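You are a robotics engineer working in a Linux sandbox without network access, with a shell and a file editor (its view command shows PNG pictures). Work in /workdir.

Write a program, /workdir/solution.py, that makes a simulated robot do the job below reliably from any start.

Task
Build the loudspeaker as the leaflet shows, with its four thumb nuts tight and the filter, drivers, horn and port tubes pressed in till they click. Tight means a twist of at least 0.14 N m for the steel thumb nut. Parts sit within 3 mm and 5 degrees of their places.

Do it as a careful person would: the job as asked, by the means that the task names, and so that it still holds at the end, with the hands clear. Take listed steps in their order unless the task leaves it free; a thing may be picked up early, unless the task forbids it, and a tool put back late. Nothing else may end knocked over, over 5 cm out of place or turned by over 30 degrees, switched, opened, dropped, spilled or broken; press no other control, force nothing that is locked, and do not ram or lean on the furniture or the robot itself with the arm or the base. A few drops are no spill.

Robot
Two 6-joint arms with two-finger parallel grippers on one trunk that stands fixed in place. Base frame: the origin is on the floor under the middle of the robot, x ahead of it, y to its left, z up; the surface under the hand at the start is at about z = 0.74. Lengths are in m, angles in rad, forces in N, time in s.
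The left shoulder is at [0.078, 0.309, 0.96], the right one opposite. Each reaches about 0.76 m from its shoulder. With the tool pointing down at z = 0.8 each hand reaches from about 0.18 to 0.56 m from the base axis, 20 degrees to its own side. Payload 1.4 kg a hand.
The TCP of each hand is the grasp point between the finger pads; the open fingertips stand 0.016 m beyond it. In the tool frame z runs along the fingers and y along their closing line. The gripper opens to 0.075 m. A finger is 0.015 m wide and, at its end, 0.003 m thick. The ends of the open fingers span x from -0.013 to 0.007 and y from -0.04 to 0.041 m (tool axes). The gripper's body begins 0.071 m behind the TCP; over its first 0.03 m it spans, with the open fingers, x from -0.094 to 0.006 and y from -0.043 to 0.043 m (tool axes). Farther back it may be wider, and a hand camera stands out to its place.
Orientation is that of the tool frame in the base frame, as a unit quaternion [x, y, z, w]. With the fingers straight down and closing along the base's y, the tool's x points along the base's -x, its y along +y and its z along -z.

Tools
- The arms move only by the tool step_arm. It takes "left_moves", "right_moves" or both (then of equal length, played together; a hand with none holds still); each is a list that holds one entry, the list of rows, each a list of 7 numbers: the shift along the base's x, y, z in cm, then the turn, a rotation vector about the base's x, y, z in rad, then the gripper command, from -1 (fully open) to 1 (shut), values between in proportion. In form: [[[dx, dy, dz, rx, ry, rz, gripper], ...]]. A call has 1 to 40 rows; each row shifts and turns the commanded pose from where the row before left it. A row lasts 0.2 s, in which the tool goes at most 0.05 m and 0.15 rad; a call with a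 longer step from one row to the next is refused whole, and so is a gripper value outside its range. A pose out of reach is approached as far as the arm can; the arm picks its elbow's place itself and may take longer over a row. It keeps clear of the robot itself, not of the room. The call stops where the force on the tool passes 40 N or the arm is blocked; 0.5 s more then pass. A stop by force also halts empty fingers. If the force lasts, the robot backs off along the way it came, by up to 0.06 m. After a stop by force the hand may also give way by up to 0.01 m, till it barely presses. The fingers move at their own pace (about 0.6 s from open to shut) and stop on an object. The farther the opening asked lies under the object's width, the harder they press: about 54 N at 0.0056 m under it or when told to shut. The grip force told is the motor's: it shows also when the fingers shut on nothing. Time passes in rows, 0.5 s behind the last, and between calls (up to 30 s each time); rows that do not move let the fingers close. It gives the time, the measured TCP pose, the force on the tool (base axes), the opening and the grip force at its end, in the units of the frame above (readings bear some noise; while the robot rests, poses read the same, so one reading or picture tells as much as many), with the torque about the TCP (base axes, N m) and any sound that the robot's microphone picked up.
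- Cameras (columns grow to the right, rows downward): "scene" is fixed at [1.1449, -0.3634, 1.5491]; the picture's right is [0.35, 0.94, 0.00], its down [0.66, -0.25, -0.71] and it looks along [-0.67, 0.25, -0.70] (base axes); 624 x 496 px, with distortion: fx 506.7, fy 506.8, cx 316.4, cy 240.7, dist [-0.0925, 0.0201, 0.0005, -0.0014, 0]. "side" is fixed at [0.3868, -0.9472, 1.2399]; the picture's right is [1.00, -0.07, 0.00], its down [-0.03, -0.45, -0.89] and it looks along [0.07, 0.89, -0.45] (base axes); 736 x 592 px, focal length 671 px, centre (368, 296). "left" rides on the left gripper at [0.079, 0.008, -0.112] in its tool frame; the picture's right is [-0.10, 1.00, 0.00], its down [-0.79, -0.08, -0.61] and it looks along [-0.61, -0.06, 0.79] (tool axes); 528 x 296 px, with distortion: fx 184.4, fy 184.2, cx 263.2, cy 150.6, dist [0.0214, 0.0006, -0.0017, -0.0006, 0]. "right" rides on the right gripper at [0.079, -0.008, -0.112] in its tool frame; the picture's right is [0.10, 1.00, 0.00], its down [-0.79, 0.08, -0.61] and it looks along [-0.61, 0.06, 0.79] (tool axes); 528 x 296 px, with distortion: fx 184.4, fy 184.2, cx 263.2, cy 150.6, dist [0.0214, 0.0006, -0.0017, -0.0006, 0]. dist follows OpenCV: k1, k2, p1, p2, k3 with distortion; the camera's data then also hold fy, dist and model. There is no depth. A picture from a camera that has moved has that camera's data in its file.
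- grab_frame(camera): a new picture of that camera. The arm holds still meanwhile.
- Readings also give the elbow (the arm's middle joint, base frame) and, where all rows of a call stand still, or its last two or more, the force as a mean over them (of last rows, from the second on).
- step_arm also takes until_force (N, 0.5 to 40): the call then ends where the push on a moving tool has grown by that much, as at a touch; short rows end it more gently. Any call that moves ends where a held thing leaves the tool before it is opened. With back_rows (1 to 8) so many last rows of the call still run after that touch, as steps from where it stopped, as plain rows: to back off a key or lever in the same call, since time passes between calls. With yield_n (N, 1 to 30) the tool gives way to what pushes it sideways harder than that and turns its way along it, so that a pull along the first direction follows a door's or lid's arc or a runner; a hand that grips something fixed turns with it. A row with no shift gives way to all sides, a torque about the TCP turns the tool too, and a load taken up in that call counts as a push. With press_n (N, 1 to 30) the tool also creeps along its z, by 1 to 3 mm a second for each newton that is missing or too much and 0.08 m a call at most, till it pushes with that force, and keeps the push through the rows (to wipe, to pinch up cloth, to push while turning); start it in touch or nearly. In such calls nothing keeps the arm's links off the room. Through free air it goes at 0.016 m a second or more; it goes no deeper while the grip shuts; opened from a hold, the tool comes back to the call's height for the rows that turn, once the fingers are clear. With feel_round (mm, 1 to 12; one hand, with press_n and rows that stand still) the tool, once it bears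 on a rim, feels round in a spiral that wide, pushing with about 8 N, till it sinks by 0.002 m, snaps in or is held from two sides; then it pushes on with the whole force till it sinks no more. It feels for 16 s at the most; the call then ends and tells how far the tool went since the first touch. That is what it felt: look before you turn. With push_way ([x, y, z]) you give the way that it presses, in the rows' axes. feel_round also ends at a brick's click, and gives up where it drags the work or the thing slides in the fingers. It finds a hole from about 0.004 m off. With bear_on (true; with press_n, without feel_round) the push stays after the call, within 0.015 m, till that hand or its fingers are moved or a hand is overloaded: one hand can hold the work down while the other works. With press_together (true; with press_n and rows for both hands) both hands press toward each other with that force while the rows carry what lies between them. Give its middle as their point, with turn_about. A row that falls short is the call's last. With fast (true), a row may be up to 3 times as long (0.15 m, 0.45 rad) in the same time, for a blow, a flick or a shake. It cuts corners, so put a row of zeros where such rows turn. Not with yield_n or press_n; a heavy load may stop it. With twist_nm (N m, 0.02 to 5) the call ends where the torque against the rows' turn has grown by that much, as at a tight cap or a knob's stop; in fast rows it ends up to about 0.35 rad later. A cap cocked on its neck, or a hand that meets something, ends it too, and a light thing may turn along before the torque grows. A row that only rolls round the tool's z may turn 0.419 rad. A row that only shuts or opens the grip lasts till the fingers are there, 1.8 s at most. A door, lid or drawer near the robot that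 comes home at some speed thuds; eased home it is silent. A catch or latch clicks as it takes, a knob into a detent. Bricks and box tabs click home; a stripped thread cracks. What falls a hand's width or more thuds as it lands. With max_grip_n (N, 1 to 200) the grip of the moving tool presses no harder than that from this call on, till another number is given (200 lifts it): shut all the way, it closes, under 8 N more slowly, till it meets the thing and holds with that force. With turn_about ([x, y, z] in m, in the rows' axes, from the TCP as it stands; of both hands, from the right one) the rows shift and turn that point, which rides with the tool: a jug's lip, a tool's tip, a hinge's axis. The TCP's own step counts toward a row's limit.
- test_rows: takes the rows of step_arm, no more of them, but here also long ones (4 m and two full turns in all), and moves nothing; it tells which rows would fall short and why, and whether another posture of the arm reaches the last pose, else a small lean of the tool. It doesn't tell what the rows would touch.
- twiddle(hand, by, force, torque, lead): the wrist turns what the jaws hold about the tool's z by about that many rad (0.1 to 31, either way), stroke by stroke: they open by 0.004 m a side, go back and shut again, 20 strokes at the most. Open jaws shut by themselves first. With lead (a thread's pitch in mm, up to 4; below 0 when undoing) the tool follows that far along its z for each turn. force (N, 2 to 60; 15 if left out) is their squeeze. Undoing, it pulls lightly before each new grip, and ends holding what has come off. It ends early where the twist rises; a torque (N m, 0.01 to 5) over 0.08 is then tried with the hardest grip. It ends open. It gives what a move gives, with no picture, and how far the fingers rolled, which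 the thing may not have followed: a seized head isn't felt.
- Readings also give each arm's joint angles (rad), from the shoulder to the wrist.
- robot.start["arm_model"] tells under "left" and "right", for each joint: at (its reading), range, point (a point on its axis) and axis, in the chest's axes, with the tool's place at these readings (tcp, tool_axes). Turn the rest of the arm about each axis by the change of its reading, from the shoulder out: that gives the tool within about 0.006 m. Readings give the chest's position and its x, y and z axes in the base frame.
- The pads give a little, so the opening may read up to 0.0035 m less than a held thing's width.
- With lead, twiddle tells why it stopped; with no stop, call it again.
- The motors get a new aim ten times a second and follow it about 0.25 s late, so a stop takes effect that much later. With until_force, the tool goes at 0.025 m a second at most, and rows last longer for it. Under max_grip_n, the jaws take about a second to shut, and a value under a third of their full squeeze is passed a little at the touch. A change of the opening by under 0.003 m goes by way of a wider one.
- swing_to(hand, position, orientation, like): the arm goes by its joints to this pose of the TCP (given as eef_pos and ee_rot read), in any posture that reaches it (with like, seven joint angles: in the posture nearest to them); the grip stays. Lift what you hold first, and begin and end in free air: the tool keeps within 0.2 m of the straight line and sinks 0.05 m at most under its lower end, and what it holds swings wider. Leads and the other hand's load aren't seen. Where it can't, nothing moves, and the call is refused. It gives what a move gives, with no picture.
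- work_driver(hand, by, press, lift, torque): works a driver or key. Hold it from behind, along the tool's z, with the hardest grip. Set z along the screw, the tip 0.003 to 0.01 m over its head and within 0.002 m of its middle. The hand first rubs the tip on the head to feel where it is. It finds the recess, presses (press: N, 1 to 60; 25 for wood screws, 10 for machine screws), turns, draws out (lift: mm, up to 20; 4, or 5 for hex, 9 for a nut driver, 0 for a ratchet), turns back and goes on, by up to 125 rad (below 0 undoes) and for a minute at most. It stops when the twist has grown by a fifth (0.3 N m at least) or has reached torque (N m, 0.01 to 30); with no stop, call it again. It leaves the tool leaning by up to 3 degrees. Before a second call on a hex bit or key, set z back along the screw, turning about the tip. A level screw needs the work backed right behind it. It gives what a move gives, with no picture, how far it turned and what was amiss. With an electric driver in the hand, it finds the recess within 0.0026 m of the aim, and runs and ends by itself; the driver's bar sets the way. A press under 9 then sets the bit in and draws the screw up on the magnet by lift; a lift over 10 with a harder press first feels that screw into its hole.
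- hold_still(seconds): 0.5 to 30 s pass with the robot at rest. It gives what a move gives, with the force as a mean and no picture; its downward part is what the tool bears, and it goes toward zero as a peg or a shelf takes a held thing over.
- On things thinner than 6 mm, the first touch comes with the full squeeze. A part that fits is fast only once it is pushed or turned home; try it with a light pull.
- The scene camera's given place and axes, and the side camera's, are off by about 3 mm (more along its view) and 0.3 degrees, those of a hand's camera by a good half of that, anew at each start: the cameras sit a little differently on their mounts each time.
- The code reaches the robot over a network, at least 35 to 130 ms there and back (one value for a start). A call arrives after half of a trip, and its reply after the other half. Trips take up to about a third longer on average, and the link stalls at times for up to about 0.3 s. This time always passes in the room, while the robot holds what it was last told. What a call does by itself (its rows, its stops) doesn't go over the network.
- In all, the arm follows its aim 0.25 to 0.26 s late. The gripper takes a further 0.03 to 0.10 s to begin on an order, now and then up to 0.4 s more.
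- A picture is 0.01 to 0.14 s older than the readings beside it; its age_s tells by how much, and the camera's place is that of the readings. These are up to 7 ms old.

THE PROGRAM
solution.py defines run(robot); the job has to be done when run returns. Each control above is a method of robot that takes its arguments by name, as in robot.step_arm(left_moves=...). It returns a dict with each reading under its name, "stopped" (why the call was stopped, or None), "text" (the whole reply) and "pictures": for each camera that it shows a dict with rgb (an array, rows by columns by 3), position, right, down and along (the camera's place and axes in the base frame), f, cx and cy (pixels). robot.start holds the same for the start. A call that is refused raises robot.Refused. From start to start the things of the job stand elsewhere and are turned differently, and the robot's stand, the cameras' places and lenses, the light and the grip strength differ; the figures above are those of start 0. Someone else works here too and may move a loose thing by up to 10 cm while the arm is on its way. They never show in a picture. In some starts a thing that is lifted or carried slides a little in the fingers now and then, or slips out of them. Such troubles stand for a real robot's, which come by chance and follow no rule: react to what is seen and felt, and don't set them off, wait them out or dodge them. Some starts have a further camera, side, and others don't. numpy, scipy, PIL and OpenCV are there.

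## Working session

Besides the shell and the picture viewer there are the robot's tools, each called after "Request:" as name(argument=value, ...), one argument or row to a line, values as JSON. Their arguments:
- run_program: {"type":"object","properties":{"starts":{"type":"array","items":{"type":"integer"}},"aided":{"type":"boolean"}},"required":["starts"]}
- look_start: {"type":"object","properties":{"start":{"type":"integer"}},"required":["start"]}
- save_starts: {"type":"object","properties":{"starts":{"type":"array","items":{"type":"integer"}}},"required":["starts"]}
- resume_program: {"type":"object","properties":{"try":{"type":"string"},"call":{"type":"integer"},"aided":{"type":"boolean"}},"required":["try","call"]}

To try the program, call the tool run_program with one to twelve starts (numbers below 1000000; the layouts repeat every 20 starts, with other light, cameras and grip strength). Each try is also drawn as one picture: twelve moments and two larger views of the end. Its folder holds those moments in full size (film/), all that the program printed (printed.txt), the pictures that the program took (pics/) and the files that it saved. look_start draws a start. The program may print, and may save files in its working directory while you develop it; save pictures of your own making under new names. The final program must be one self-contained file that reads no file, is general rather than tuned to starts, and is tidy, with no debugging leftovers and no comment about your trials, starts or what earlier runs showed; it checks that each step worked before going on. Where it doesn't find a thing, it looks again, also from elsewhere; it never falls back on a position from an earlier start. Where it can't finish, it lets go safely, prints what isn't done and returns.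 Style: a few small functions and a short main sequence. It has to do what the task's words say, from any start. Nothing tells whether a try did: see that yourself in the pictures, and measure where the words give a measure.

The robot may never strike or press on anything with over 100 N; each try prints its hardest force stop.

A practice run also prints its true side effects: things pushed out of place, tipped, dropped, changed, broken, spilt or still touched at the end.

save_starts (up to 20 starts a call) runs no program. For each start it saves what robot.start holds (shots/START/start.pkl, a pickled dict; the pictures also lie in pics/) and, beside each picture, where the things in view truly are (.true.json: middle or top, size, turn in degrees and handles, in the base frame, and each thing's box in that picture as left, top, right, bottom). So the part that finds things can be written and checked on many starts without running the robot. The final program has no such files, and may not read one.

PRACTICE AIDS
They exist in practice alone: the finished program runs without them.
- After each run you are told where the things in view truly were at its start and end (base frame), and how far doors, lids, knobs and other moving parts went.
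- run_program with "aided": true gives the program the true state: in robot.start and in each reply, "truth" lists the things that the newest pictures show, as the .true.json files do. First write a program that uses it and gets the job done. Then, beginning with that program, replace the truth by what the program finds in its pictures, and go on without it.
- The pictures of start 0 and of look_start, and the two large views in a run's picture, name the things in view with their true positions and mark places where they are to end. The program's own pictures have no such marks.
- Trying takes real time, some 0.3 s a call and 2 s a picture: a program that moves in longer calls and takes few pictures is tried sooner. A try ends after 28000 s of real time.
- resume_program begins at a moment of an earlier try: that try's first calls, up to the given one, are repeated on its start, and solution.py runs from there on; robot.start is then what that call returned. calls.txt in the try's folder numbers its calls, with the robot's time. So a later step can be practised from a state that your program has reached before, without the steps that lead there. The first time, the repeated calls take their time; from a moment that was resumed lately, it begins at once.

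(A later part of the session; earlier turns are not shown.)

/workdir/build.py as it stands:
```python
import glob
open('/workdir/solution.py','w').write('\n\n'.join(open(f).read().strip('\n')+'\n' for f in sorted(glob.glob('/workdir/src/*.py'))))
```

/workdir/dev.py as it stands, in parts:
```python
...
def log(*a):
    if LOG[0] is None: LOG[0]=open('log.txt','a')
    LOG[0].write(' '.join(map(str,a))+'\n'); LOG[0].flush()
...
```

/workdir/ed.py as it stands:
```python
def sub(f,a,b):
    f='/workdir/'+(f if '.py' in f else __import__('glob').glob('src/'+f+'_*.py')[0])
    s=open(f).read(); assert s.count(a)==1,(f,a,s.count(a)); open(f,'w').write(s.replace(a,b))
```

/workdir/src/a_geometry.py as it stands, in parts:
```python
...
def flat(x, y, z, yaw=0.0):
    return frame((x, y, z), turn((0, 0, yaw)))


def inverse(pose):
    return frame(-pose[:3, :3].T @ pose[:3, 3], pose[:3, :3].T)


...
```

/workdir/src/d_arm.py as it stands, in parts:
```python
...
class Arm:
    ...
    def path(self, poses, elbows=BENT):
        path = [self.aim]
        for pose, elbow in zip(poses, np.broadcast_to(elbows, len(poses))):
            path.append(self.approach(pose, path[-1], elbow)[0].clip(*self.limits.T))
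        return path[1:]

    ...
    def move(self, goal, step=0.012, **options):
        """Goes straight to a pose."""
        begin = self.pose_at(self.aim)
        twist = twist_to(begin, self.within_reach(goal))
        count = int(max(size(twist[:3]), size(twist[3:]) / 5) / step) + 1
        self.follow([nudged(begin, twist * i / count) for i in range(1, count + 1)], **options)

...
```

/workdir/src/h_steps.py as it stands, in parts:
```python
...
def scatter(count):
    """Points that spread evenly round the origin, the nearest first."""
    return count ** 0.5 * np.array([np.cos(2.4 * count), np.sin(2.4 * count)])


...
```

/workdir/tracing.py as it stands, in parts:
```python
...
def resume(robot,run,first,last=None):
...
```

```bash
cd /workdir && cat > faults.py <<'EOF'
"""practice only: puts errors in on purpose, to see the recoveries work"""
from tracing import *
_onto=dev.onto_stud
count=[0]
def onto_off(arm,stud,angles):
    count[0]+=1
    if count[0] in(1,2,3):
        a=2.1*count[0]+.5; log('FAULT nut aimed 3.5 mm off'); stud=stud@flat(.0035*np.cos(a),.0035*np.sin(a),0)
        arm.move(stud@flat(0,0,.012,angles[0])@inverse(arm.hold))
    return _onto(arm,stud,angles)
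dev.onto_stud=onto_off
EOF
cat > solution.py <<'EOF'
import sys; sys.path.insert(0,'/workdir')
import faults, tracing
def run(robot): tracing.resume(robot,'020_start105',6,8)
EOF
sed -n 204,208p runs/020_start105/calls.txt | cut -c1-150
```

```text
204 355.2 s step_arm
205 356.6 s step_arm
206 356.7 s grab_frame
207 363.3 s step_arm
208 363.4 s grab_frame
```

Request:
resume_program(
  try="020_start105",
  call=206,
  aided=true,
)

```text
start 105: the program ran to its end; ended at 934 s after 256 calls; force stops 0; side effects: none; picture: runs/021_start105/film.png
truly, at the start (base frame, m): plywood speaker cabinet middle [0.543, -0.07, 0.787], turned -93.0 degrees; plywood brace middle [0.623, -0.405, 0.78], turned -90.0 degrees; felt pad middle [0.563, -0.368, 0.758], turned -90.0 degrees; plywood brace middle [0.67, -0.405, 0.78], turned -90.0 degrees; felt pad middle [0.487, -0.368, 0.758], turned -90.0 degrees; speaker baffle middle [0.379, -0.093, 0.768], turned -90.0 degrees; filter module middle [0.525, -0.469, 0.761], turned -90.0 degrees; steel thumb nut middle [0.419, -0.333, 0.754], turned -90.0 degrees; steel thumb nut middle [0.419, -0.381, 0.754], turned -90.0 degrees; steel thumb nut middle [0.419, -0.429, 0.754], turned -90.0 degrees; steel thumb nut middle [0.419, -0.477, 0.754], turned -90.0 degrees; cone driver middle [0.439, 0.2, 0.77], turned -90.0 degrees; cone driver middle [0.439, 0.29, 0.77], turned -90.0 degrees; cone driver middle [0.534, 0.2, 0.77], turned -90.0 degrees; cone driver middle [0.534, 0.29, 0.77], turned -90.0 degrees; treble horn middle [0.634, 0.246, 0.77], turned -90.0 degrees
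truly, at the end (base frame, m): plywood speaker cabinet middle [0.542, -0.07, 0.787], turned -94.0 degrees; plywood brace middle [0.545, -0.038, 0.784], turned -4.0 degrees; felt pad middle [0.534, -0.177, 0.762], turned 85.0 degrees; plywood brace middle [0.54, -0.103, 0.784], turned -4.0 degrees; felt pad middle [0.551, 0.035, 0.762], turned 86.0 degrees; speaker baffle middle [0.542, -0.071, 0.822], turned -94.0 degrees; filter module middle [0.542, -0.07, 0.765], turned -94.0 degrees; steel thumb nut middle [0.484, -0.248, 0.833], turned -101.0 degrees; steel thumb nut middle [0.6, 0.107, 0.833], turned -6.0 degrees; steel thumb nut middle [0.419, -0.429, 0.754], turned -90.0 degrees; steel thumb nut middle [0.42, -0.477, 0.754], turned -90.0 degrees; cone driver middle [0.439, 0.2, 0.77], turned -90.0 degrees; cone driver middle [0.439, 0.29, 0.77], turned -90.0 degrees; cone driver middle [0.534, 0.2, 0.77], turned -90.0 degrees; cone driver middle [0.534, 0.29, 0.77], turned -90.0 degrees; treble horn middle [0.634, 0.246, 0.77], turned -90.0 degrees
```

```bash
cd /workdir; ls runs | tail -3; grep -v "look\|held" runs/021_start105/log.txt | cut -c1-130 | head -120
```

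```text
020_start108
020_start109
021_start105
== checkpoint 6 at call 206 t=356.7
#206 t=356 TAKE nut right worth 0.99 lean 12 drop 0 [412.5 -332.5 748.2]
  #211 taken [-0.5 -0.3 0.1] w20.6 F[0.7 -0.5 1.4] Mz-0.02 tilt 1
  #216 lined [0.9 0.1 11.0] cab [-0.2 0.9 11.0] T[-1.7 1.3 9.0 6.0 1.0]
FAULT nut aimed 3.5 mm off
    #218 r0.5 f0.5 [-3.5 0.9 9.0] T[-4.6 0.1 8.0 5.0 1.0] w20.0 F[2.4 0.2 3.7] Mz0.04
    #219 rub [-1.8 0.1 5.9] T[-1.6 0.3 6.0 6.0 0.0] w20.0 F[-4.3 -0.9 1.4] Mz0.06
    #220 r0.0 f-1.0 [-2.5 0.3 7.3] T[1.6 -0.5 6.0 7.0 0.0] w20.0 F[-0.8 0.3 -6.4] Mz0.04
    #221 r0.0 f0.0 [-1.3 1.0 6.4] T[2.6 -0.5 6.0 7.0 0.0] w20.0 F[3.4 0.3 1.8] Mz0.00
    #225 stroke 0.5 [-0.2 -1.1 -0.4 0.3 0.4 0.0] w20.6 F[0.8 0.7 0.4] Mz0.03 true z 832 yaw 107
    #229 stroke 1.0 [-0.2 -0.2 -0.6 0.3 0.6 0.1] w20.6 F[-2.3 -0.7 0.9] Mz0.02 true z 832 yaw -72
    #233 stroke 1.5 [-0.7 0.8 -1.1 0.7 0.4 0.1] w20.5 F[-2.6 -0.2 0.2] Mz0.04 true z 831 yaw 109
    #237 stroke 2.0 [-0.6 -0.1 -0.6 0.2 0.0 -0.2] w20.1 F[-6.5 -0.8 0.3] Mz0.07 true z 831 yaw -71
    #241 stroke 2.5 [0.1 -0.4 -0.8 0.2 0.4 -0.1] w20.5 F[-2.7 -0.2 0.1] Mz0.07 true z 830 yaw 109
    #245 stroke 3.0 [0.0 0.4 -1.2 0.4 0.3 0.2] w20.6 F[-0.2 0.4 0.8] Mz0.06 true z 830 yaw -70
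    #249 stroke 3.5 [-0.2 -0.1 -0.5 0.3 0.5 -0.0] w20.2 F[-2.4 1.0 0.4] Mz0.00 true z 829 yaw 110
    #253 stroke 4.0 [-0.4 -0.1 -0.6 0.1 0.2 0.2] w20.1 F[-1.6 0.6 1.0] Mz0.05 true z 829 yaw -69
    #257 stroke 4.5 [-0.4 -0.5 -1.1 0.0 -0.0 0.4] w20.3 F[-1.3 0.4 0.6] Mz0.04 true z 828 yaw 111
    #261 stroke 5.0 [-0.4 -0.3 -0.9 0.1 0.5 0.2] w20.5 F[-7.2 -0.8 0.0] Mz0.09 true z 828 yaw -70
    #265 stroke 5.5 [-0.4 -0.1 -0.8 -0.0 0.5 0.4] w20.2 F[0.7 -0.3 -1.9] Mz0.08 true z 828 yaw -97
    #266 stroke 5.5 [-0.3 -0.3 -0.8 0.1 0.3 0.0] w20.2 F[2.7 0.5 0.3] Mz0.03 true z 828 yaw -126
    #267 stroke 5.5 [-0.6 -0.2 -0.9 0.0 0.2 0.2] w20.2 F[2.6 1.0 -0.4] Mz0.05 true z 827 yaw -155
    #268 stroke 5.5 [-0.5 -0.2 -0.8 0.2 0.1 0.3] w20.2 F[-0.7 -0.4 -0.6] Mz0.06 true z 827 yaw 177
    #269 stroke 5.5 [-0.1 -0.2 -1.0 0.3 0.2 -0.0] w20.2 F[-9.5 -0.8 0.2] Mz-0.07 true z 827 yaw 148
    #270 stroke 5.5 [-0.5 0.0 -0.9 0.3 0.1 0.2] w20.2 F[-2.2 -1.0 0.9] Mz0.01 true z 827 yaw 119
    #271 stroke 5.5 [-0.6 0.2 -0.7 0.3 0.2 0.4] w20.2 F[-2.9 0.4 0.0] Mz0.02 true z 827 yaw 112
    #275 stroke 6.0 [0.3 0.2 -0.7 0.3 0.2 0.3] w20.3 F[1.5 1.1 -1.1] Mz0.06 true z 827 yaw 83
    #276 stroke 6.0 [0.1 -0.1 -0.6 0.1 -0.0 0.3] w20.3 F[0.2 0.2 -2.1] Mz0.08 true z 827 yaw 55
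    #277 stroke 6.0 [0.3 -0.3 -0.8 -0.0 -0.0 0.5] w20.3 F[-0.2 0.4 -1.6] Mz0.04 true z 827 yaw 26
    #278 stroke 6.0 [0.4 -0.4 -0.4 -0.3 0.0 2.5] w20.3 F[-2.0 -0.9 -1.1] Mz0.41 true z 827 yaw 0
    #282 stroke 6.3 [-0.1 -0.2 0.1 -0.1 -0.0 3.4] w20.4 F[-0.2 -1.6 -0.9] Mz0.64 true z 827 yaw -10
  #282 let go at [-3.0 -1.5 -0.7] T[0.5 0.4 0.0 -6.0 0.0] w20.4 F[-0.2 -1.6 -0.9] Mz0.64
#285 t=573 SET nut seen [-0.1 -0.8 1.8 0.1] T[0.5 0.4 0.0 -7.0 0.0] fast
== checkpoint 7 at call 285 t=573.3
#285 t=573 TAKE nut right worth 0.99 lean 12 drop 0 [412.1 -380.5 748.1]
  #291 taken [-0.4 -0.5 -0.1] w20.6 F[2.2 -0.5 0.1] Mz-0.02 tilt 0
  #295 lined [-0.5 -1.0 23.8] cab [-212.6 -135.2 -55.5] T[-213.6 -135.6 -56.0 -3.0 0.0]
  #296 let go at [-213.1 -134.6 -79.3] T[-212.6 -135.5 -79.0 -3.0 0.0] w20.6 F[0.2 0.3 0.4] Mz-0.03
#299 t=599 TAKE nut left worth 0.88 lean 34 drop 0 [374.6 -12.4 748.0]
  #305 taken [-0.3 -0.0 -0.3] w20.5 F[0.2 0.1 0.5] Mz-0.05 tilt 1
  #311 lined [-0.0 0.6 9.4] cab [-0.2 0.5 9.4] T[-0.6 0.6 9.0 4.0 1.0]
FAULT nut aimed 3.5 mm off
    #313 r0.5 f0.5 [1.0 -4.1 8.2] T[0.8 -4.3 8.0 4.0 1.0] w20.5 F[4.3 -1.6 3.6] Mz0.02
    #314 rub [0.3 -3.8 7.4] T[-0.1 -5.4 8.0 -1.0 2.0] w20.5 F[-12.3 2.5 1.0] Mz0.02
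    #315 r0.0 f-1.0 [4.0 -5.4 21.8] T[3.9 -6.1 22.0 -1.0 1.0] w20.5 F[-1.4 -0.2 -2.6] Mz0.00
    #317 r0.5 f0.5 [0.3 -2.8 7.4] T[-0.2 -4.4 8.0 4.0 1.0] w20.5 F[-0.5 -0.2 1.5] Mz0.02
    #318 rub [-0.3 -3.5 7.3] T[-1.2 -4.4 8.0 -1.0 1.0] w20.5 F[-11.8 1.7 0.7] Mz0.06
    #319 r0.0 f-1.0 [2.5 -4.1 20.3] T[1.8 -4.2 20.0 -1.0 1.0] w20.5 F[-1.3 0.7 -1.6] Mz0.04
    #321 r0.5 f0.5 [1.6 -5.0 8.2] T[1.9 -6.2 8.0 4.0 1.0] w20.5 F[10.6 -5.4 4.0] Mz0.02
    #322 rub [-2.6 -8.3 5.3] T[-2.9 -8.6 4.0 -1.0 2.0] w20.5 F[7.0 -1.4 1.9] Mz0.06
    #323 r0.0 f-1.0 [3.6 -6.9 20.0] T[3.0 -7.2 20.0 -1.0 1.0] w20.5 F[-2.5 -0.2 -1.7] Mz0.05
    #325 r0.5 f0.5 [2.3 -4.9 7.8] T[1.9 -6.2 8.0 4.0 1.0] w20.5 F[5.3 -3.8 5.3] Mz0.04
    #326 rub [1.4 -4.1 7.8] T[0.8 -4.3 8.0 -1.0 1.0] w20.5 F[-6.5 -0.1 -0.4] Mz0.05
    #327 r0.0 f-1.0 [5.7 -4.0 23.2] T[4.8 -4.0 23.0 -1.0 0.0] w20.5 F[-4.6 0.7 -2.1] Mz0.01
    #329 r0.5 f0.5 [-0.1 -4.5 7.8] T[-0.1 -5.4 8.0 4.0 1.0] w20.5 F[1.5 -1.7 2.6] Mz-0.01
    #330 rub [-0.6 -4.9 7.8] T[-1.1 -5.4 8.0 0.0 1.0] w20.5 F[-2.7 0.2 -0.1] Mz0.07
    #331 r0.0 f-1.0 [2.6 -5.4 23.5] T[1.9 -5.2 24.0 -1.0 1.0] w20.5 F[0.4 -0.9 -0.5] Mz0.01
  #337 lined [-0.4 0.9 10.4] cab [-0.7 0.7 10.4] T[-1.6 1.5 10.0 5.0 2.0]
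FAULT nut aimed 3.5 mm off
    #339 r0.5 f0.5 [0.6 1.4 5.9] T[-0.5 -0.4 6.0 5.0 0.0] w20.5 F[-7.7 2.6 2.0] Mz0.03
    #340 rub [0.3 1.1 5.6] T[-0.5 -0.4 6.0 0.0 0.0] w20.4 F[-8.7 0.9 0.1] Mz0.02
    #341 r0.0 f-1.0 [0.3 1.3 6.4] T[-0.5 -0.4 6.0 0.0 0.0] w20.4 F[-5.4 -0.1 -4.4] Mz0.00
    #342 r0.0 f0.0 [0.1 0.8 5.9] T[-0.5 -0.4 6.0 0.0 0.0] w20.4 F[5.8 -2.0 4.2] Mz-0.03
    #346 stroke 0.2 [0.5 -0.2 0.3 0.0 -0.2 0.5] w20.5 F[-5.3 0.8 0.1] Mz0.06 true z 833 yaw -39
    #350 stroke 0.4 [0.2 -0.8 -0.4 0.3 -0.2 0.5] w20.8 F[-5.0 -0.1 0.3] Mz0.03 true z 832 yaw -119
    #354 stroke 0.7 [0.4 -0.3 -0.8 0.2 -0.0 0.4] w20.7 F[-10.0 0.7 -0.8] Mz0.05 true z 832 yaw 162
    #358 stroke 0.9 [0.2 -0.2 -1.0 0.3 0.1 -0.0] w20.4 F[-4.9 0.2 0.0] Mz0.03 true z 832 yaw 81
    #362 stroke 1.1 [0.4 -1.0 -0.0 0.1 0.1 0.0] w20.4 F[-5.7 0.2 0.2] Mz0.03 true z 832 yaw 0
    #366 stroke 1.3 [-0.3 -0.9 -0.4 0.3 0.0 0.2] w20.4 F[-13.4 2.4 0.4] Mz0.07 true z 831 yaw -80
    #370 stroke 1.6 [0.7 -0.5 -0.7 -0.0 -0.2 0.7] w20.6 F[-3.7 -0.1 -0.4] Mz0.10 true z 831 yaw -160
    #374 stroke 1.8 [0.1 -0.2 0.4 0.2 -0.1 0.0] w20.9 F[-5.9 0.7 0.1] Mz0.09 true z 831 yaw 120
    #378 stroke 2.0 [0.6 -0.7 -0.2 0.2 0.0 -0.2] w20.4 F[-14.2 2.5 -0.8] Mz0.12 true z 831 yaw 40
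    #382 stroke 2.2 [1.1 -0.9 -0.4 -0.1 -0.1 0.0] w20.7 F[-11.6 0.6 -0.4] Mz0.08 true z 831 yaw -41
    #386 stroke 2.4 [0.2 -0.7 -0.1 0.2 -0.1 0.3] w20.7 F[-6.0 0.1 -0.2] Mz0.06 true z 830 yaw -121
    #390 stroke 2.7 [0.2 -1.1 -0.0 0.0 -0.0 -0.3] w20.8 F[-5.6 0.7 -1.2] Mz-0.01 true z 830 yaw 159
    #394 stroke 2.9 [-0.2 0.5 0.3 0.1 -0.1 0.1] w20.7 F[-5.6 -0.3 0.2] Mz0.00 true z 830 yaw 79
    #398 stroke 3.1 [0.4 -0.7 -0.4 -0.0 -0.2 0.4] w20.6 F[-13.6 2.1 0.5] Mz0.12 true z 830 yaw -1
    #402 stroke 3.3 [0.6 -1.4 -0.2 -0.1 -0.0 -0.2] w20.8 F[-4.6 0.6 -0.8] Mz0.03 true z 829 yaw -81
    #406 stroke 3.6 [0.3 -0.3 -0.1 0.1 -0.0 -0.2] w20.3 F[-6.2 1.2 -0.1] Mz0.05 true z 829 yaw -162
    #410 stroke 3.8 [0.4 -0.7 -0.8 0.3 -0.3 0.2] w20.9 F[-1.6 0.4 0.1] Mz0.04 true z 829 yaw 118
    #414 stroke 4.0 [0.0 -1.0 -0.3 -0.0 -0.0 0.2] w20.4 F[-14.2 2.8 -0.4] Mz0.07 true z 829 yaw 38
    #418 stroke 4.2 [0.1 -0.2 0.2 0.2 0.1 0.6] w20.3 F[-4.5 1.0 -0.2] Mz-0.02 true z 829 yaw -42
    #422 stroke 4.4 [0.3 -0.3 -0.3 0.2 0.2 0.4] w20.6 F[-6.3 0.4 -0.7] Mz0.05 true z 828 yaw -122
    #426 stroke 4.7 [0.5 -0.4 0.1 0.2 -0.2 0.5] w20.6 F[2.5 -0.8 0.3] Mz0.02 true z 828 yaw 159
    #430 stroke 4.9 [-0.0 -0.4 -0.7 0.3 -0.1 0.4] w20.1 F[-4.4 -0.2 0.0] Mz0.07 true z 828 yaw 78
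    #434 stroke 5.1 [0.4 -0.1 0.4 0.1 -0.1 0.2] w21.0 F[7.2 -1.3 0.1] Mz0.07 true z 828 yaw -2
    #438 stroke 5.3 [-0.0 -0.9 -1.2 0.1 0.0 0.3] w20.2 F[-4.4 0.5 -0.3] Mz0.09 true z 827 yaw -81
    #442 stroke 5.6 [1.0 0.7 -0.8 0.2 0.3 -0.2] w20.0 F[9.5 -4.9 0.3] Mz0.07 true z 827 yaw -111
    #443 stroke 5.6 [0.9 -0.4 -1.0 0.2 0.1 0.1] w20.0 F[-10.9 3.8 -0.4] Mz0.07 true z 827 yaw -140
    #444 stroke 5.6 [0.4 -0.3 -0.9 0.3 0.1 -0.6] w20.0 F[-6.1 1.4 -1.5] Mz0.07 true z 827 yaw -163
    #448 stroke 5.8 [1.5 0.7 -0.0 0.1 0.1 0.2] w20.7 F[3.7 -2.4 1.2] Mz0.05 true z 827 yaw 168
    #449 stroke 5.8 [1.3 -0.5 0.1 0.0 -0.2 0.3] w20.7 F[-4.3 0.1 -0.7] Mz0.07 true z 827 yaw 139
    #450 stroke 5.8 [0.8 -1.3 0.5 0.1 0.1 -0.3] w20.7 F[3.7 -1.6 -0.3] Mz0.05 true z 827 yaw 116
    #454 stroke 6.0 [1.0 0.1 -1.5 -0.0 0.4 1.8] w20.4 F[2.2 -1.0 -0.2] Mz0.32 true z 827 yaw 91
    #458 stroke 6.1 [1.6 0.5 -2.0 -0.4 -0.2 2.2] w20.0 F[4.1 -3.2 -0.7] Mz0.43 true z 827 yaw 84
  #458 let go at [2.1 2.0 -0.7] T[-0.5 -0.4 0.0 -2.0 0.0] w20.0 F[4.1 -3.2 -0.7] Mz0.43
#461 t=930 SET nut seen [0.7 1.1 -0.3 12.3] T[-0.5 -0.4 0.0 -2.0 0.0] fast
```

```bash
cd /workdir && cat > e1.py <<'EOF'
from ed import sub
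sub('h', "loop = 0.003 * np.sin(phases)", "loop = 0.0035 * np.sin(phases)")
sub('h', '''    for count in range(5):
        spots = [stud @ flat(*point + 0.001 * scatter(count), 0, angle)''', '''    for count in range(6):
        spots = [stud @ flat(*point + 0.0014 * scatter(count), 0, angle)''')
EOF
python3 e1.py && python3 build.py && wc solution.py && python3 -c "import solution" && head -30 solution.py && ls runs/020_start105 | head -40 && df -h /workdir | tail -1 && du -sh runs
```

```text
 1653 10305 79864 solution.py
"""Builds the loudspeaker of the leaflet.

The hand cameras match the edges of known shapes. Each picture refines both the places of the parts
and a model of the arm's own errors. Parts are set in by sight and touch, and each step is checked.
"""
from collections import namedtuple
from copy import copy
from dataclasses import dataclass
from functools import cached_property
from itertools import islice

import cv2
import numpy as np
from scipy.linalg import block_diag
from scipy.spatial.transform import Rotation

MM, DEG = 0.001, np.pi / 180
CORNERS = [(1, 1), (-1, 1), (-1, -1), (1, -1)]


class Trouble(Exception):
    """A step did not work."""


# ---------------------------------------------------------------- poses (4 x 4) and twists (shift, turn)

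def turn(vector):
    return cv2.Rodrigues(np.array(vector, float))[0]


calls.pkl
calls.txt
ck_0.pkl
ck_1.pkl
ck_10.pkl
ck_11.pkl
ck_12.pkl
ck_13.pkl
ck_14.pkl
ck_15.pkl
ck_16.pkl
ck_2.pkl
ck_3.pkl
ck_4.pkl
ck_5.pkl
ck_6.pkl
ck_7.pkl
ck_8.pkl
ck_9.pkl
film
film.png
log.txt
looks.pkl
ov
pics
printed.txt
solution.py
/dev/vda        252G  4.4G   77G   6% /
2.8G	runs
```

```bash
cd /workdir && cat src/e_bench.py src/g_find.py
```

```text
# ---------------------------------------------------------------- what lies on the bench

TABLE, TRAY, BATTENS = 0.74, 0.008, 0.024           # the table's height; that of a tray and of the baffle's rest over it
WORKTOP = flat(0.525, -0.06, TABLE), (0.275, 0.56)  # the middle of the table within reach, and half its size
TRAY_HALF = 0.145, 0.092
ROUGH, STANDING, LOOSE = spread(5, 0.2, 0.05, 0.6), spread(2, 0.2, 0.05, 2), spread(2, 1.5, 1.5, 2)
Sight = namedtuple('Sight', 'share count marks camera unsure cov link doubt')


class Bench:
    """The two arms and the things that stand about."""

    def __init__(self, robot):
        self.robot, self.belief, self.things = robot, Belief(), []
        self.arms = self.left, self.right = [Arm(robot, side, self.belief) for side in ('left', 'right')]
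        self.cabinet, self.stand = Thing('cabinet', WORKTOP[0], cabinet_shape()), None

    def put(self, thing, deviations):
        if thing not in self.things:
            self.things.append(thing)
        self.belief.reset(thing, deviations)

    def forget(self, thing):
        self.things = [other for other in self.things if other is not thing]

    def named(self, name):
        return [thing for thing in self.things if thing.name == name]

    def nearest_arm(self, pose):
        return min(self.arms, key=lambda arm: size(pose[:2, 3] - arm.pivots[0, :2]))

    def park(self, arm):
        if size(arm.pose[:2, 3] - (0.3, 0.42 * arm.outward)) > 0.05:
            arm.travel(grip_pose((0.3, 0.42 * arm.outward, 0.92), 0.46 * arm.outward, 0))

    def use(self, arm):
        """Gets the other arm out of this one's way."""
        self.park(self.right if arm is self.left else self.left)

    def room(self, pose, opening, without=None):
        """How much room the hand has to spare at a pose."""
        balls = hand_balls(opening)
        points = apply(pose, balls[:, :3])
        gaps = [t.shape.distance(t.pose, points) for t in self.things if t is not without and size(t.pose[:3, 3] - pose[:3, 3]) < 0.4]
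        return (np.min(gaps + [points[:, 2] - TABLE], axis=0) - balls[:, 3]).min()

    def middle_ground(self):
        """What is uppermost between the arms: the baffle while it lies on its tray, then that tray."""
        return next((raised(baffle.pose, 0.009) for baffle in self.named('baffle')), self.stand)

    def grounds(self):
        """The flat places that a part may stand on, each with half its size."""
        closed = any(shape is SHAPES['baffle'] for shape, _ in self.cabinet.shape.fitted)
        return [WORKTOP, (self.middle_ground(), (0.07, 0.2)), (raised(self.cabinet.pose, 0.087 if closed else 0.012), (0.065, 0.2)),
                *[(raised(thing.pose, TRAY), TRAY_HALF) for thing in self.things if 'tray' in thing.name]]

    def level_at(self, pose):
        return max([TABLE] + [ground[2, 3] for ground, half in self.grounds() if (abs(inverse(ground) @ pose)[:2, 3] < half).all()])

    def resting_places(self, part):
        """Free places that both arms reach."""
        places = [self.middle_ground() @ flat(0, y, 0) for y in (0.08, 0.02, 0.13, -0.04)]
        return [p for p in places if all(size(t.pose[:2, 3] - p[:2, 3]) > 0.07 for t in self.things if t.name in KINDS and t.name != 'baffle' and t is not part)]

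    def blockers(self, arm, but=()):
        """What may hide things from the arm's camera."""
        return [t for t in self.things if t not in but] + ([Thing(arm.held.name, arm.pose @ arm.hold)] if arm.held else [])

    def compare(self, arm, view, things, backlash=0):
        """Fits the camera and the things to a picture. If they match poorly, the joints are allowed more backlash."""
        cov, drift = self.belief.cov.copy(), self.belief.slots[arm][DRIFT]
        cov[drift, drift] += (backlash * WANDER) ** 2
        link, prior = self.belief.link(arm, arm.camera_link(), things), [arm.pose @ arm.camera] + [t.pose for t in things]
        noise = np.r_[spread(0.3, 0.3, 0.06, 0.06), np.tile(spread(0.25, 0.25, 0.08, 0.08), len(things))]
        doubt = link @ cov @ link.T + np.diag(noise ** 2)
        unsure, view.pose = np.sqrt(np.diag(doubt)[3:6].max()), prior[0]
        others, copies = self.blockers(arm, things), [copy(t) for t in things]
        if unsure > 0.01:
            view.pose = best_aim(view, things, min(3 * unsure, 0.13), apply(arm.pose, (0, 0, -0.2)))
            fit(view, copies, doubt, (7, 4), others, prior)
            view.pose = best_stand(view, copies)
        marks = fit(view, copies, doubt, (7, 4, 2.5) if unsure > 0.007 else (5, 2.5), others, prior)
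        sight = Sight(*marks.match(), marks, view.pose, unsure, cov, link, doubt)
        if not backlash and sight.share < 0.82 * arm.usual_match and sight.count > 150:
            wider = self.compare(arm, view, things, 3)
            sight = wider if wider.share > sight.share + 0.08 else sight
        view.pose = sight.camera
        return sight

    def follow_stray(self, arm, view, thing):
        """Seeks a thing close by where it is believed to be; tells whether it is better seen elsewhere."""
        others = self.blockers(arm, [thing])
        here, there = copy(thing), Thing(thing.name, best_place(view, thing, others), thing.shape)
        old, new = (likeness([view], t, others) for t in (here, there))
        if new < max(old + 0.03, 0.7 * arm.usual_match) or size(there.pose[:3, 3] - here.pose[:3, 3]) < 0.0015:
            return False
        thing.pose = there.pose
        self.put(thing, STANDING)
        return True

    def look(self, arm, view=None, focus=None):
        """Takes a picture and corrects the arm's errors and the things' poses by it."""
        view = view or arm.snap()
        seen = np.bincount(Marks(view, self.things).owner, minlength=len(self.things))
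        things = [thing for thing, count in zip(self.things, seen) if count > 3]
        if not things:
            return view
        sight = self.compare(arm, view, things)
        doubtful = [t for i, t in enumerate(things) if t.name != 'cabinet' and sight.marks.match(i)[1] > 12
                    and (t is focus or sight.marks.match(i)[0] < 0.6 * arm.usual_match)]
        if sight.unsure < 0.01 and any([self.follow_stray(arm, view, thing) for thing in doubtful]):
            sight = self.compare(arm, view, things)
        view.match, view.marks = {t: sight.marks.match(i) for i, t in enumerate(things)}, sight.marks
        view.good = sight.share > (0.72 if sight.unsure < 0.02 else 0.85) * arm.usual_match
        if view.good:
            self.belief.learn(sight.cov, sight.link, sight.doubt, sight.marks)
        if view.good and sight.count > 400:
            arm.usual_match += (0.5 if sight.share > arm.usual_match else 0.05) * (sight.share - arm.usual_match)
        view.pose = arm.pose @ arm.camera
        return view

    def sight(self, arm, thing):
        """Looks at a thing, more than once if need be. Unless hidden, it and the cabinet have to be where they were."""
        for _ in range(3):
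            view = self.look(arm, focus=thing)
            shown = [t for t, (_, count) in view.match.items() if (count > 60 if t is self.cabinet else t is thing)]
            amiss = [t for t in shown if view.match[t][0] < 0.6 * arm.usual_match]
            if not amiss and (view.good or not shown):
                return view
            self.belief.loosen(thing, STANDING)
            arm.lift(0.006)
        lost = (amiss or shown)[0]
        self.forget(lost)
        raise Trouble(f'the {lost.name} is not where it was')

    def look_at_held(self, arm, view):
        """Finds how the part sits in the fingers. Between the pads it can only slide and swivel."""
        view_pose, view.pose = view.pose, arm.camera
        others = [Thing(t.name, inverse(arm.pose) @ t.pose, t.shape) for t in self.things]
        swivel = np.r_[np.cross((0, 1, 0), arm.hold[:3, 3] - TIP), 0, 1, 0]
        sag = np.r_[arm.pose[2, :3], 0, 0, 0]
        best = None
        for slide, turned in ((1.2, 1.2), (5, 7)):
            ways = np.vstack([np.diag(spread(0.5, 0.5, 0.5, 0.5)), sag * slide * MM, swivel * turned * DEG, np.eye(6)[0] * slide * MM / 3])
            part = Thing(arm.held.name, arm.hold)
            marks = fit(view, [part], block_diag(np.eye(6) * 1e-10, ways.T @ ways), (slide + 4, 4, 2.5), others, [arm.camera, arm.grasped])
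            if best is None or marks.match()[0] > best[0].match()[0] + 0.08:
                best = marks, part.pose, slide
        marks, pose, slide = best
        view.pose, view.held_marks = view_pose, marks
        if marks.match()[0] > 0.65 * arm.usual_match and marks.match()[1] > 10:
            arm.hold = pose
            if slide > 2:
                arm.grasped = pose
        return marks.match()[0]
# ---------------------------------------------------------------- finding things

STOCK = {'left': {'driver': 4, 'horn': 1, 'port': 2}, 'right': {'pad': 2, 'filter': 1, 'brace': 2, 'nut': 4}}
# Where each hand looks from: x, how far to its side of the cabinet, z, and its outward yaw and lean in degrees.
LOOKOUTS = [(0.38, 0.15, 0.96, -20, 22), (0.42, 0.33, 0.95, -5, 28), (0.48, 0.4, 0.92, -15, 30),
            (0.53, 0.33, 0.95, 0, 24), (0.5, 0.25, 0.92, 20, 28), (0.4, 0.33, 0.89, 0, 8)]


def seek(views, model, ground, half, known, count=1):
    """Where on a rectangle of ground the views best show things like the model, clear of those already known."""
    def apart(pose, things):
        return all(t.shape.distance(t.pose, [apply(pose, (0, 0, 0.006))])[0] > 0.004 for t in things)

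    folds = KINDS[model.name].folds if model.name in KINDS else 2
    places = (place for place in candidates(views, model.shape, folds, ground, half) if apart(place[1], known))
    scores, found = {Thing(model.name, pose, model.shape): score for score, pose in islice(places, count + 5)}, []
    for _ in range(count):
        likely = [thing for thing in scores if apart(thing.pose, found)]
        for thing in likely:
            thing.likeness = likeness(views, thing, known + found)
            thing.worth = thing.likeness * scores[thing] ** 0.3
        found += sorted((thing for thing in likely if thing.likeness > 0.55), key=lambda thing: thing.worth)[-1:]
    return found


def find_cabinet(bench):
    """Finds the cabinet with the fixed camera. The arms fold in, one by one, if they hide it."""
    camera, found = bench.robot.start['pictures']['scene']['position'], []
    for arm in [None, *sorted(bench.arms, key=lambda arm: size(arm.pivots[0] - camera))]:
        if arm:
            bench.use(arm)
            arm.travel(flat(*arm.pivots[0, :2], 0, -arm.outward * np.pi / 3) @ grip_pose((0.24, 0, 0.98), 0, 0))
        view = View(bench.robot.grab_frame(camera='scene')['pictures']['scene'])
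        found += seek([view], bench.cabinet, *WORKTOP, [])
        if any(thing.likeness > 0.72 for thing in found):
            break
    if not found:
        raise Trouble('the cabinet is not in sight')
    bench.cabinet.pose = max(found, key=lambda thing: thing.worth).pose
    bench.put(bench.cabinet, ROUGH)


def lookouts(bench, aside=0.0):
    middle = bench.cabinet.pose[1, 3]
    return [(arm, grip_pose((x - abs(aside), middle + arm.outward * (y + aside), z), arm.outward * yaw * DEG, lean * DEG))
            for arm in bench.arms for x, y, z, yaw, lean in LOOKOUTS]


def look_from(bench, arm, pose):
    bench.use(arm)
    arm.travel(pose)
    view = arm.snap()
    arm.find_fingers(view)
    bench.look(arm, view)
    view.from_cabinet = inverse(bench.cabinet.pose) @ view.pose
    return view


def note(bench, views, name, count, ground, half, deviations):
    """Adds the things of one kind that are still missing, as far as the views show them."""
    missing = count - len(bench.named(name))
    for thing in seek(views, Thing(name, ground), ground, half, bench.things, missing) if missing else []:
        bench.put(thing, deviations)
    return len(bench.named(name)) == count


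def centre_tray(bench, tray, parts):
    """A tray's ends are hard to see. If parts seem to stand beyond them, it is taken to lie under their middle."""
    along = [(inverse(tray.pose) @ part.pose)[0, 3] for part in parts]
    if any(abs(x) > TRAY_HALF[0] for x in along):
        tray.pose = tray.pose @ flat((min(along) + max(along)) / 2, 0, 0)
        bench.put(tray, ROUGH)


def take_stock(bench, views):
    """Finds the baffle, the trays to both sides of the cabinet and the parts on them; tells whether that is all."""
    found = [note(bench, views, 'baffle', 1, raised(WORKTOP[0], BATTENS), WORKTOP[1], ROUGH)]
    for arm in bench.arms:
        beside = flat(WORKTOP[0][0, 3], bench.cabinet.pose[1, 3] + arm.outward * 0.35, TABLE)
        found.append(note(bench, views, f'{arm.side} tray', 1, beside, (0.15, 0.12), ROUGH))
        for tray in bench.named(f'{arm.side} tray'):
            strip = raised(tray.pose, TRAY), (0.25, TRAY_HALF[1])
            found += [note(bench, views, name, count, *strip, STANDING) for name, count in STOCK[arm.side].items()]
            centre_tray(bench, tray, [part for name in STOCK[arm.side] for part in bench.named(name)])
    return all(found)


def survey(bench):
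    """Finds all that is needed, from other places if something is missing."""
    find_cabinet(bench)
    views = []
    for aside in (0, 0.03, -0.03):
        views += [view for view in (look_from(bench, *spot) for spot in lookouts(bench, aside)) if view.good]
        for view in views:
            view.pose = bench.cabinet.pose @ view.from_cabinet
        if views and take_stock(bench, views):
            break
    if not bench.named('baffle'):
        raise Trouble('the baffle is not in sight')
    bench.stand = raised(bench.named('baffle')[0].pose, TRAY - BATTENS)


def best_guess(bench, views, thing, seat):
    """Where the views best show a lost thing: on whatever it can stand on, or on its way into its seat."""
    guesses = []
    if thing is bench.cabinet:
        guesses += seek(views, thing, *WORKTOP, [])
    elif thing.name == 'baffle':
        guesses += seek(views, thing, raised(WORKTOP[0], BATTENS), WORKTOP[1], bench.things)
    else:
        guesses += [guess for ground, half in bench.grounds() for guess in seek(views, thing, ground, half, bench.things)
                    if abs(bench.level_at(guess.pose) - guess.pose[2, 3]) < 0.003]
    for height in np.arange(0.001, KINDS[thing.name].entry * MM + 0.002, 0.003) if thing.name in KINDS else []:
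        guesses.append(Thing(thing.name, raised(bench.cabinet.pose @ seat, height)))
        guesses[-1].likeness = likeness(views, guesses[-1], bench.things)
    return max(guesses, key=lambda guess: guess.likeness, default=None)


def find_again(bench, thing, seat):
    """Looks for a lost thing, first around the place where it was last, then from all the lookouts."""
    last, arm = thing.pose, bench.nearest_arm(thing.pose)
    bench.forget(thing)
    around = [(arm, flat(*last[:2, 3], 0, arm.bearing(last[:3, 3]) + yaw) @ grip_pose((-0.04, 0, 0.91), 0, 0.4)) for yaw in (0.5, -0.5)]
    views, guesses = [], []
    for spot in around + sorted(lookouts(bench), key=lambda spot: size(spot[1][:3, 3] - last[:3, 3])):
        views.append(look_from(bench, *spot))
        guess = best_guess(bench, views[-4:], thing, seat) if len(views) > 1 else None
        guesses += [guess] if guess else []
        best = max(guesses, key=lambda guess: guess.likeness, default=None)
        if best and best.likeness > 0.7 - 0.01 * len(views):
            thing.pose = best.pose
            bench.put(thing, spread(3, 1, 0.3, 3))
            return
    raise Trouble(f'the {thing.name} is not in sight, or it has fallen over')
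```

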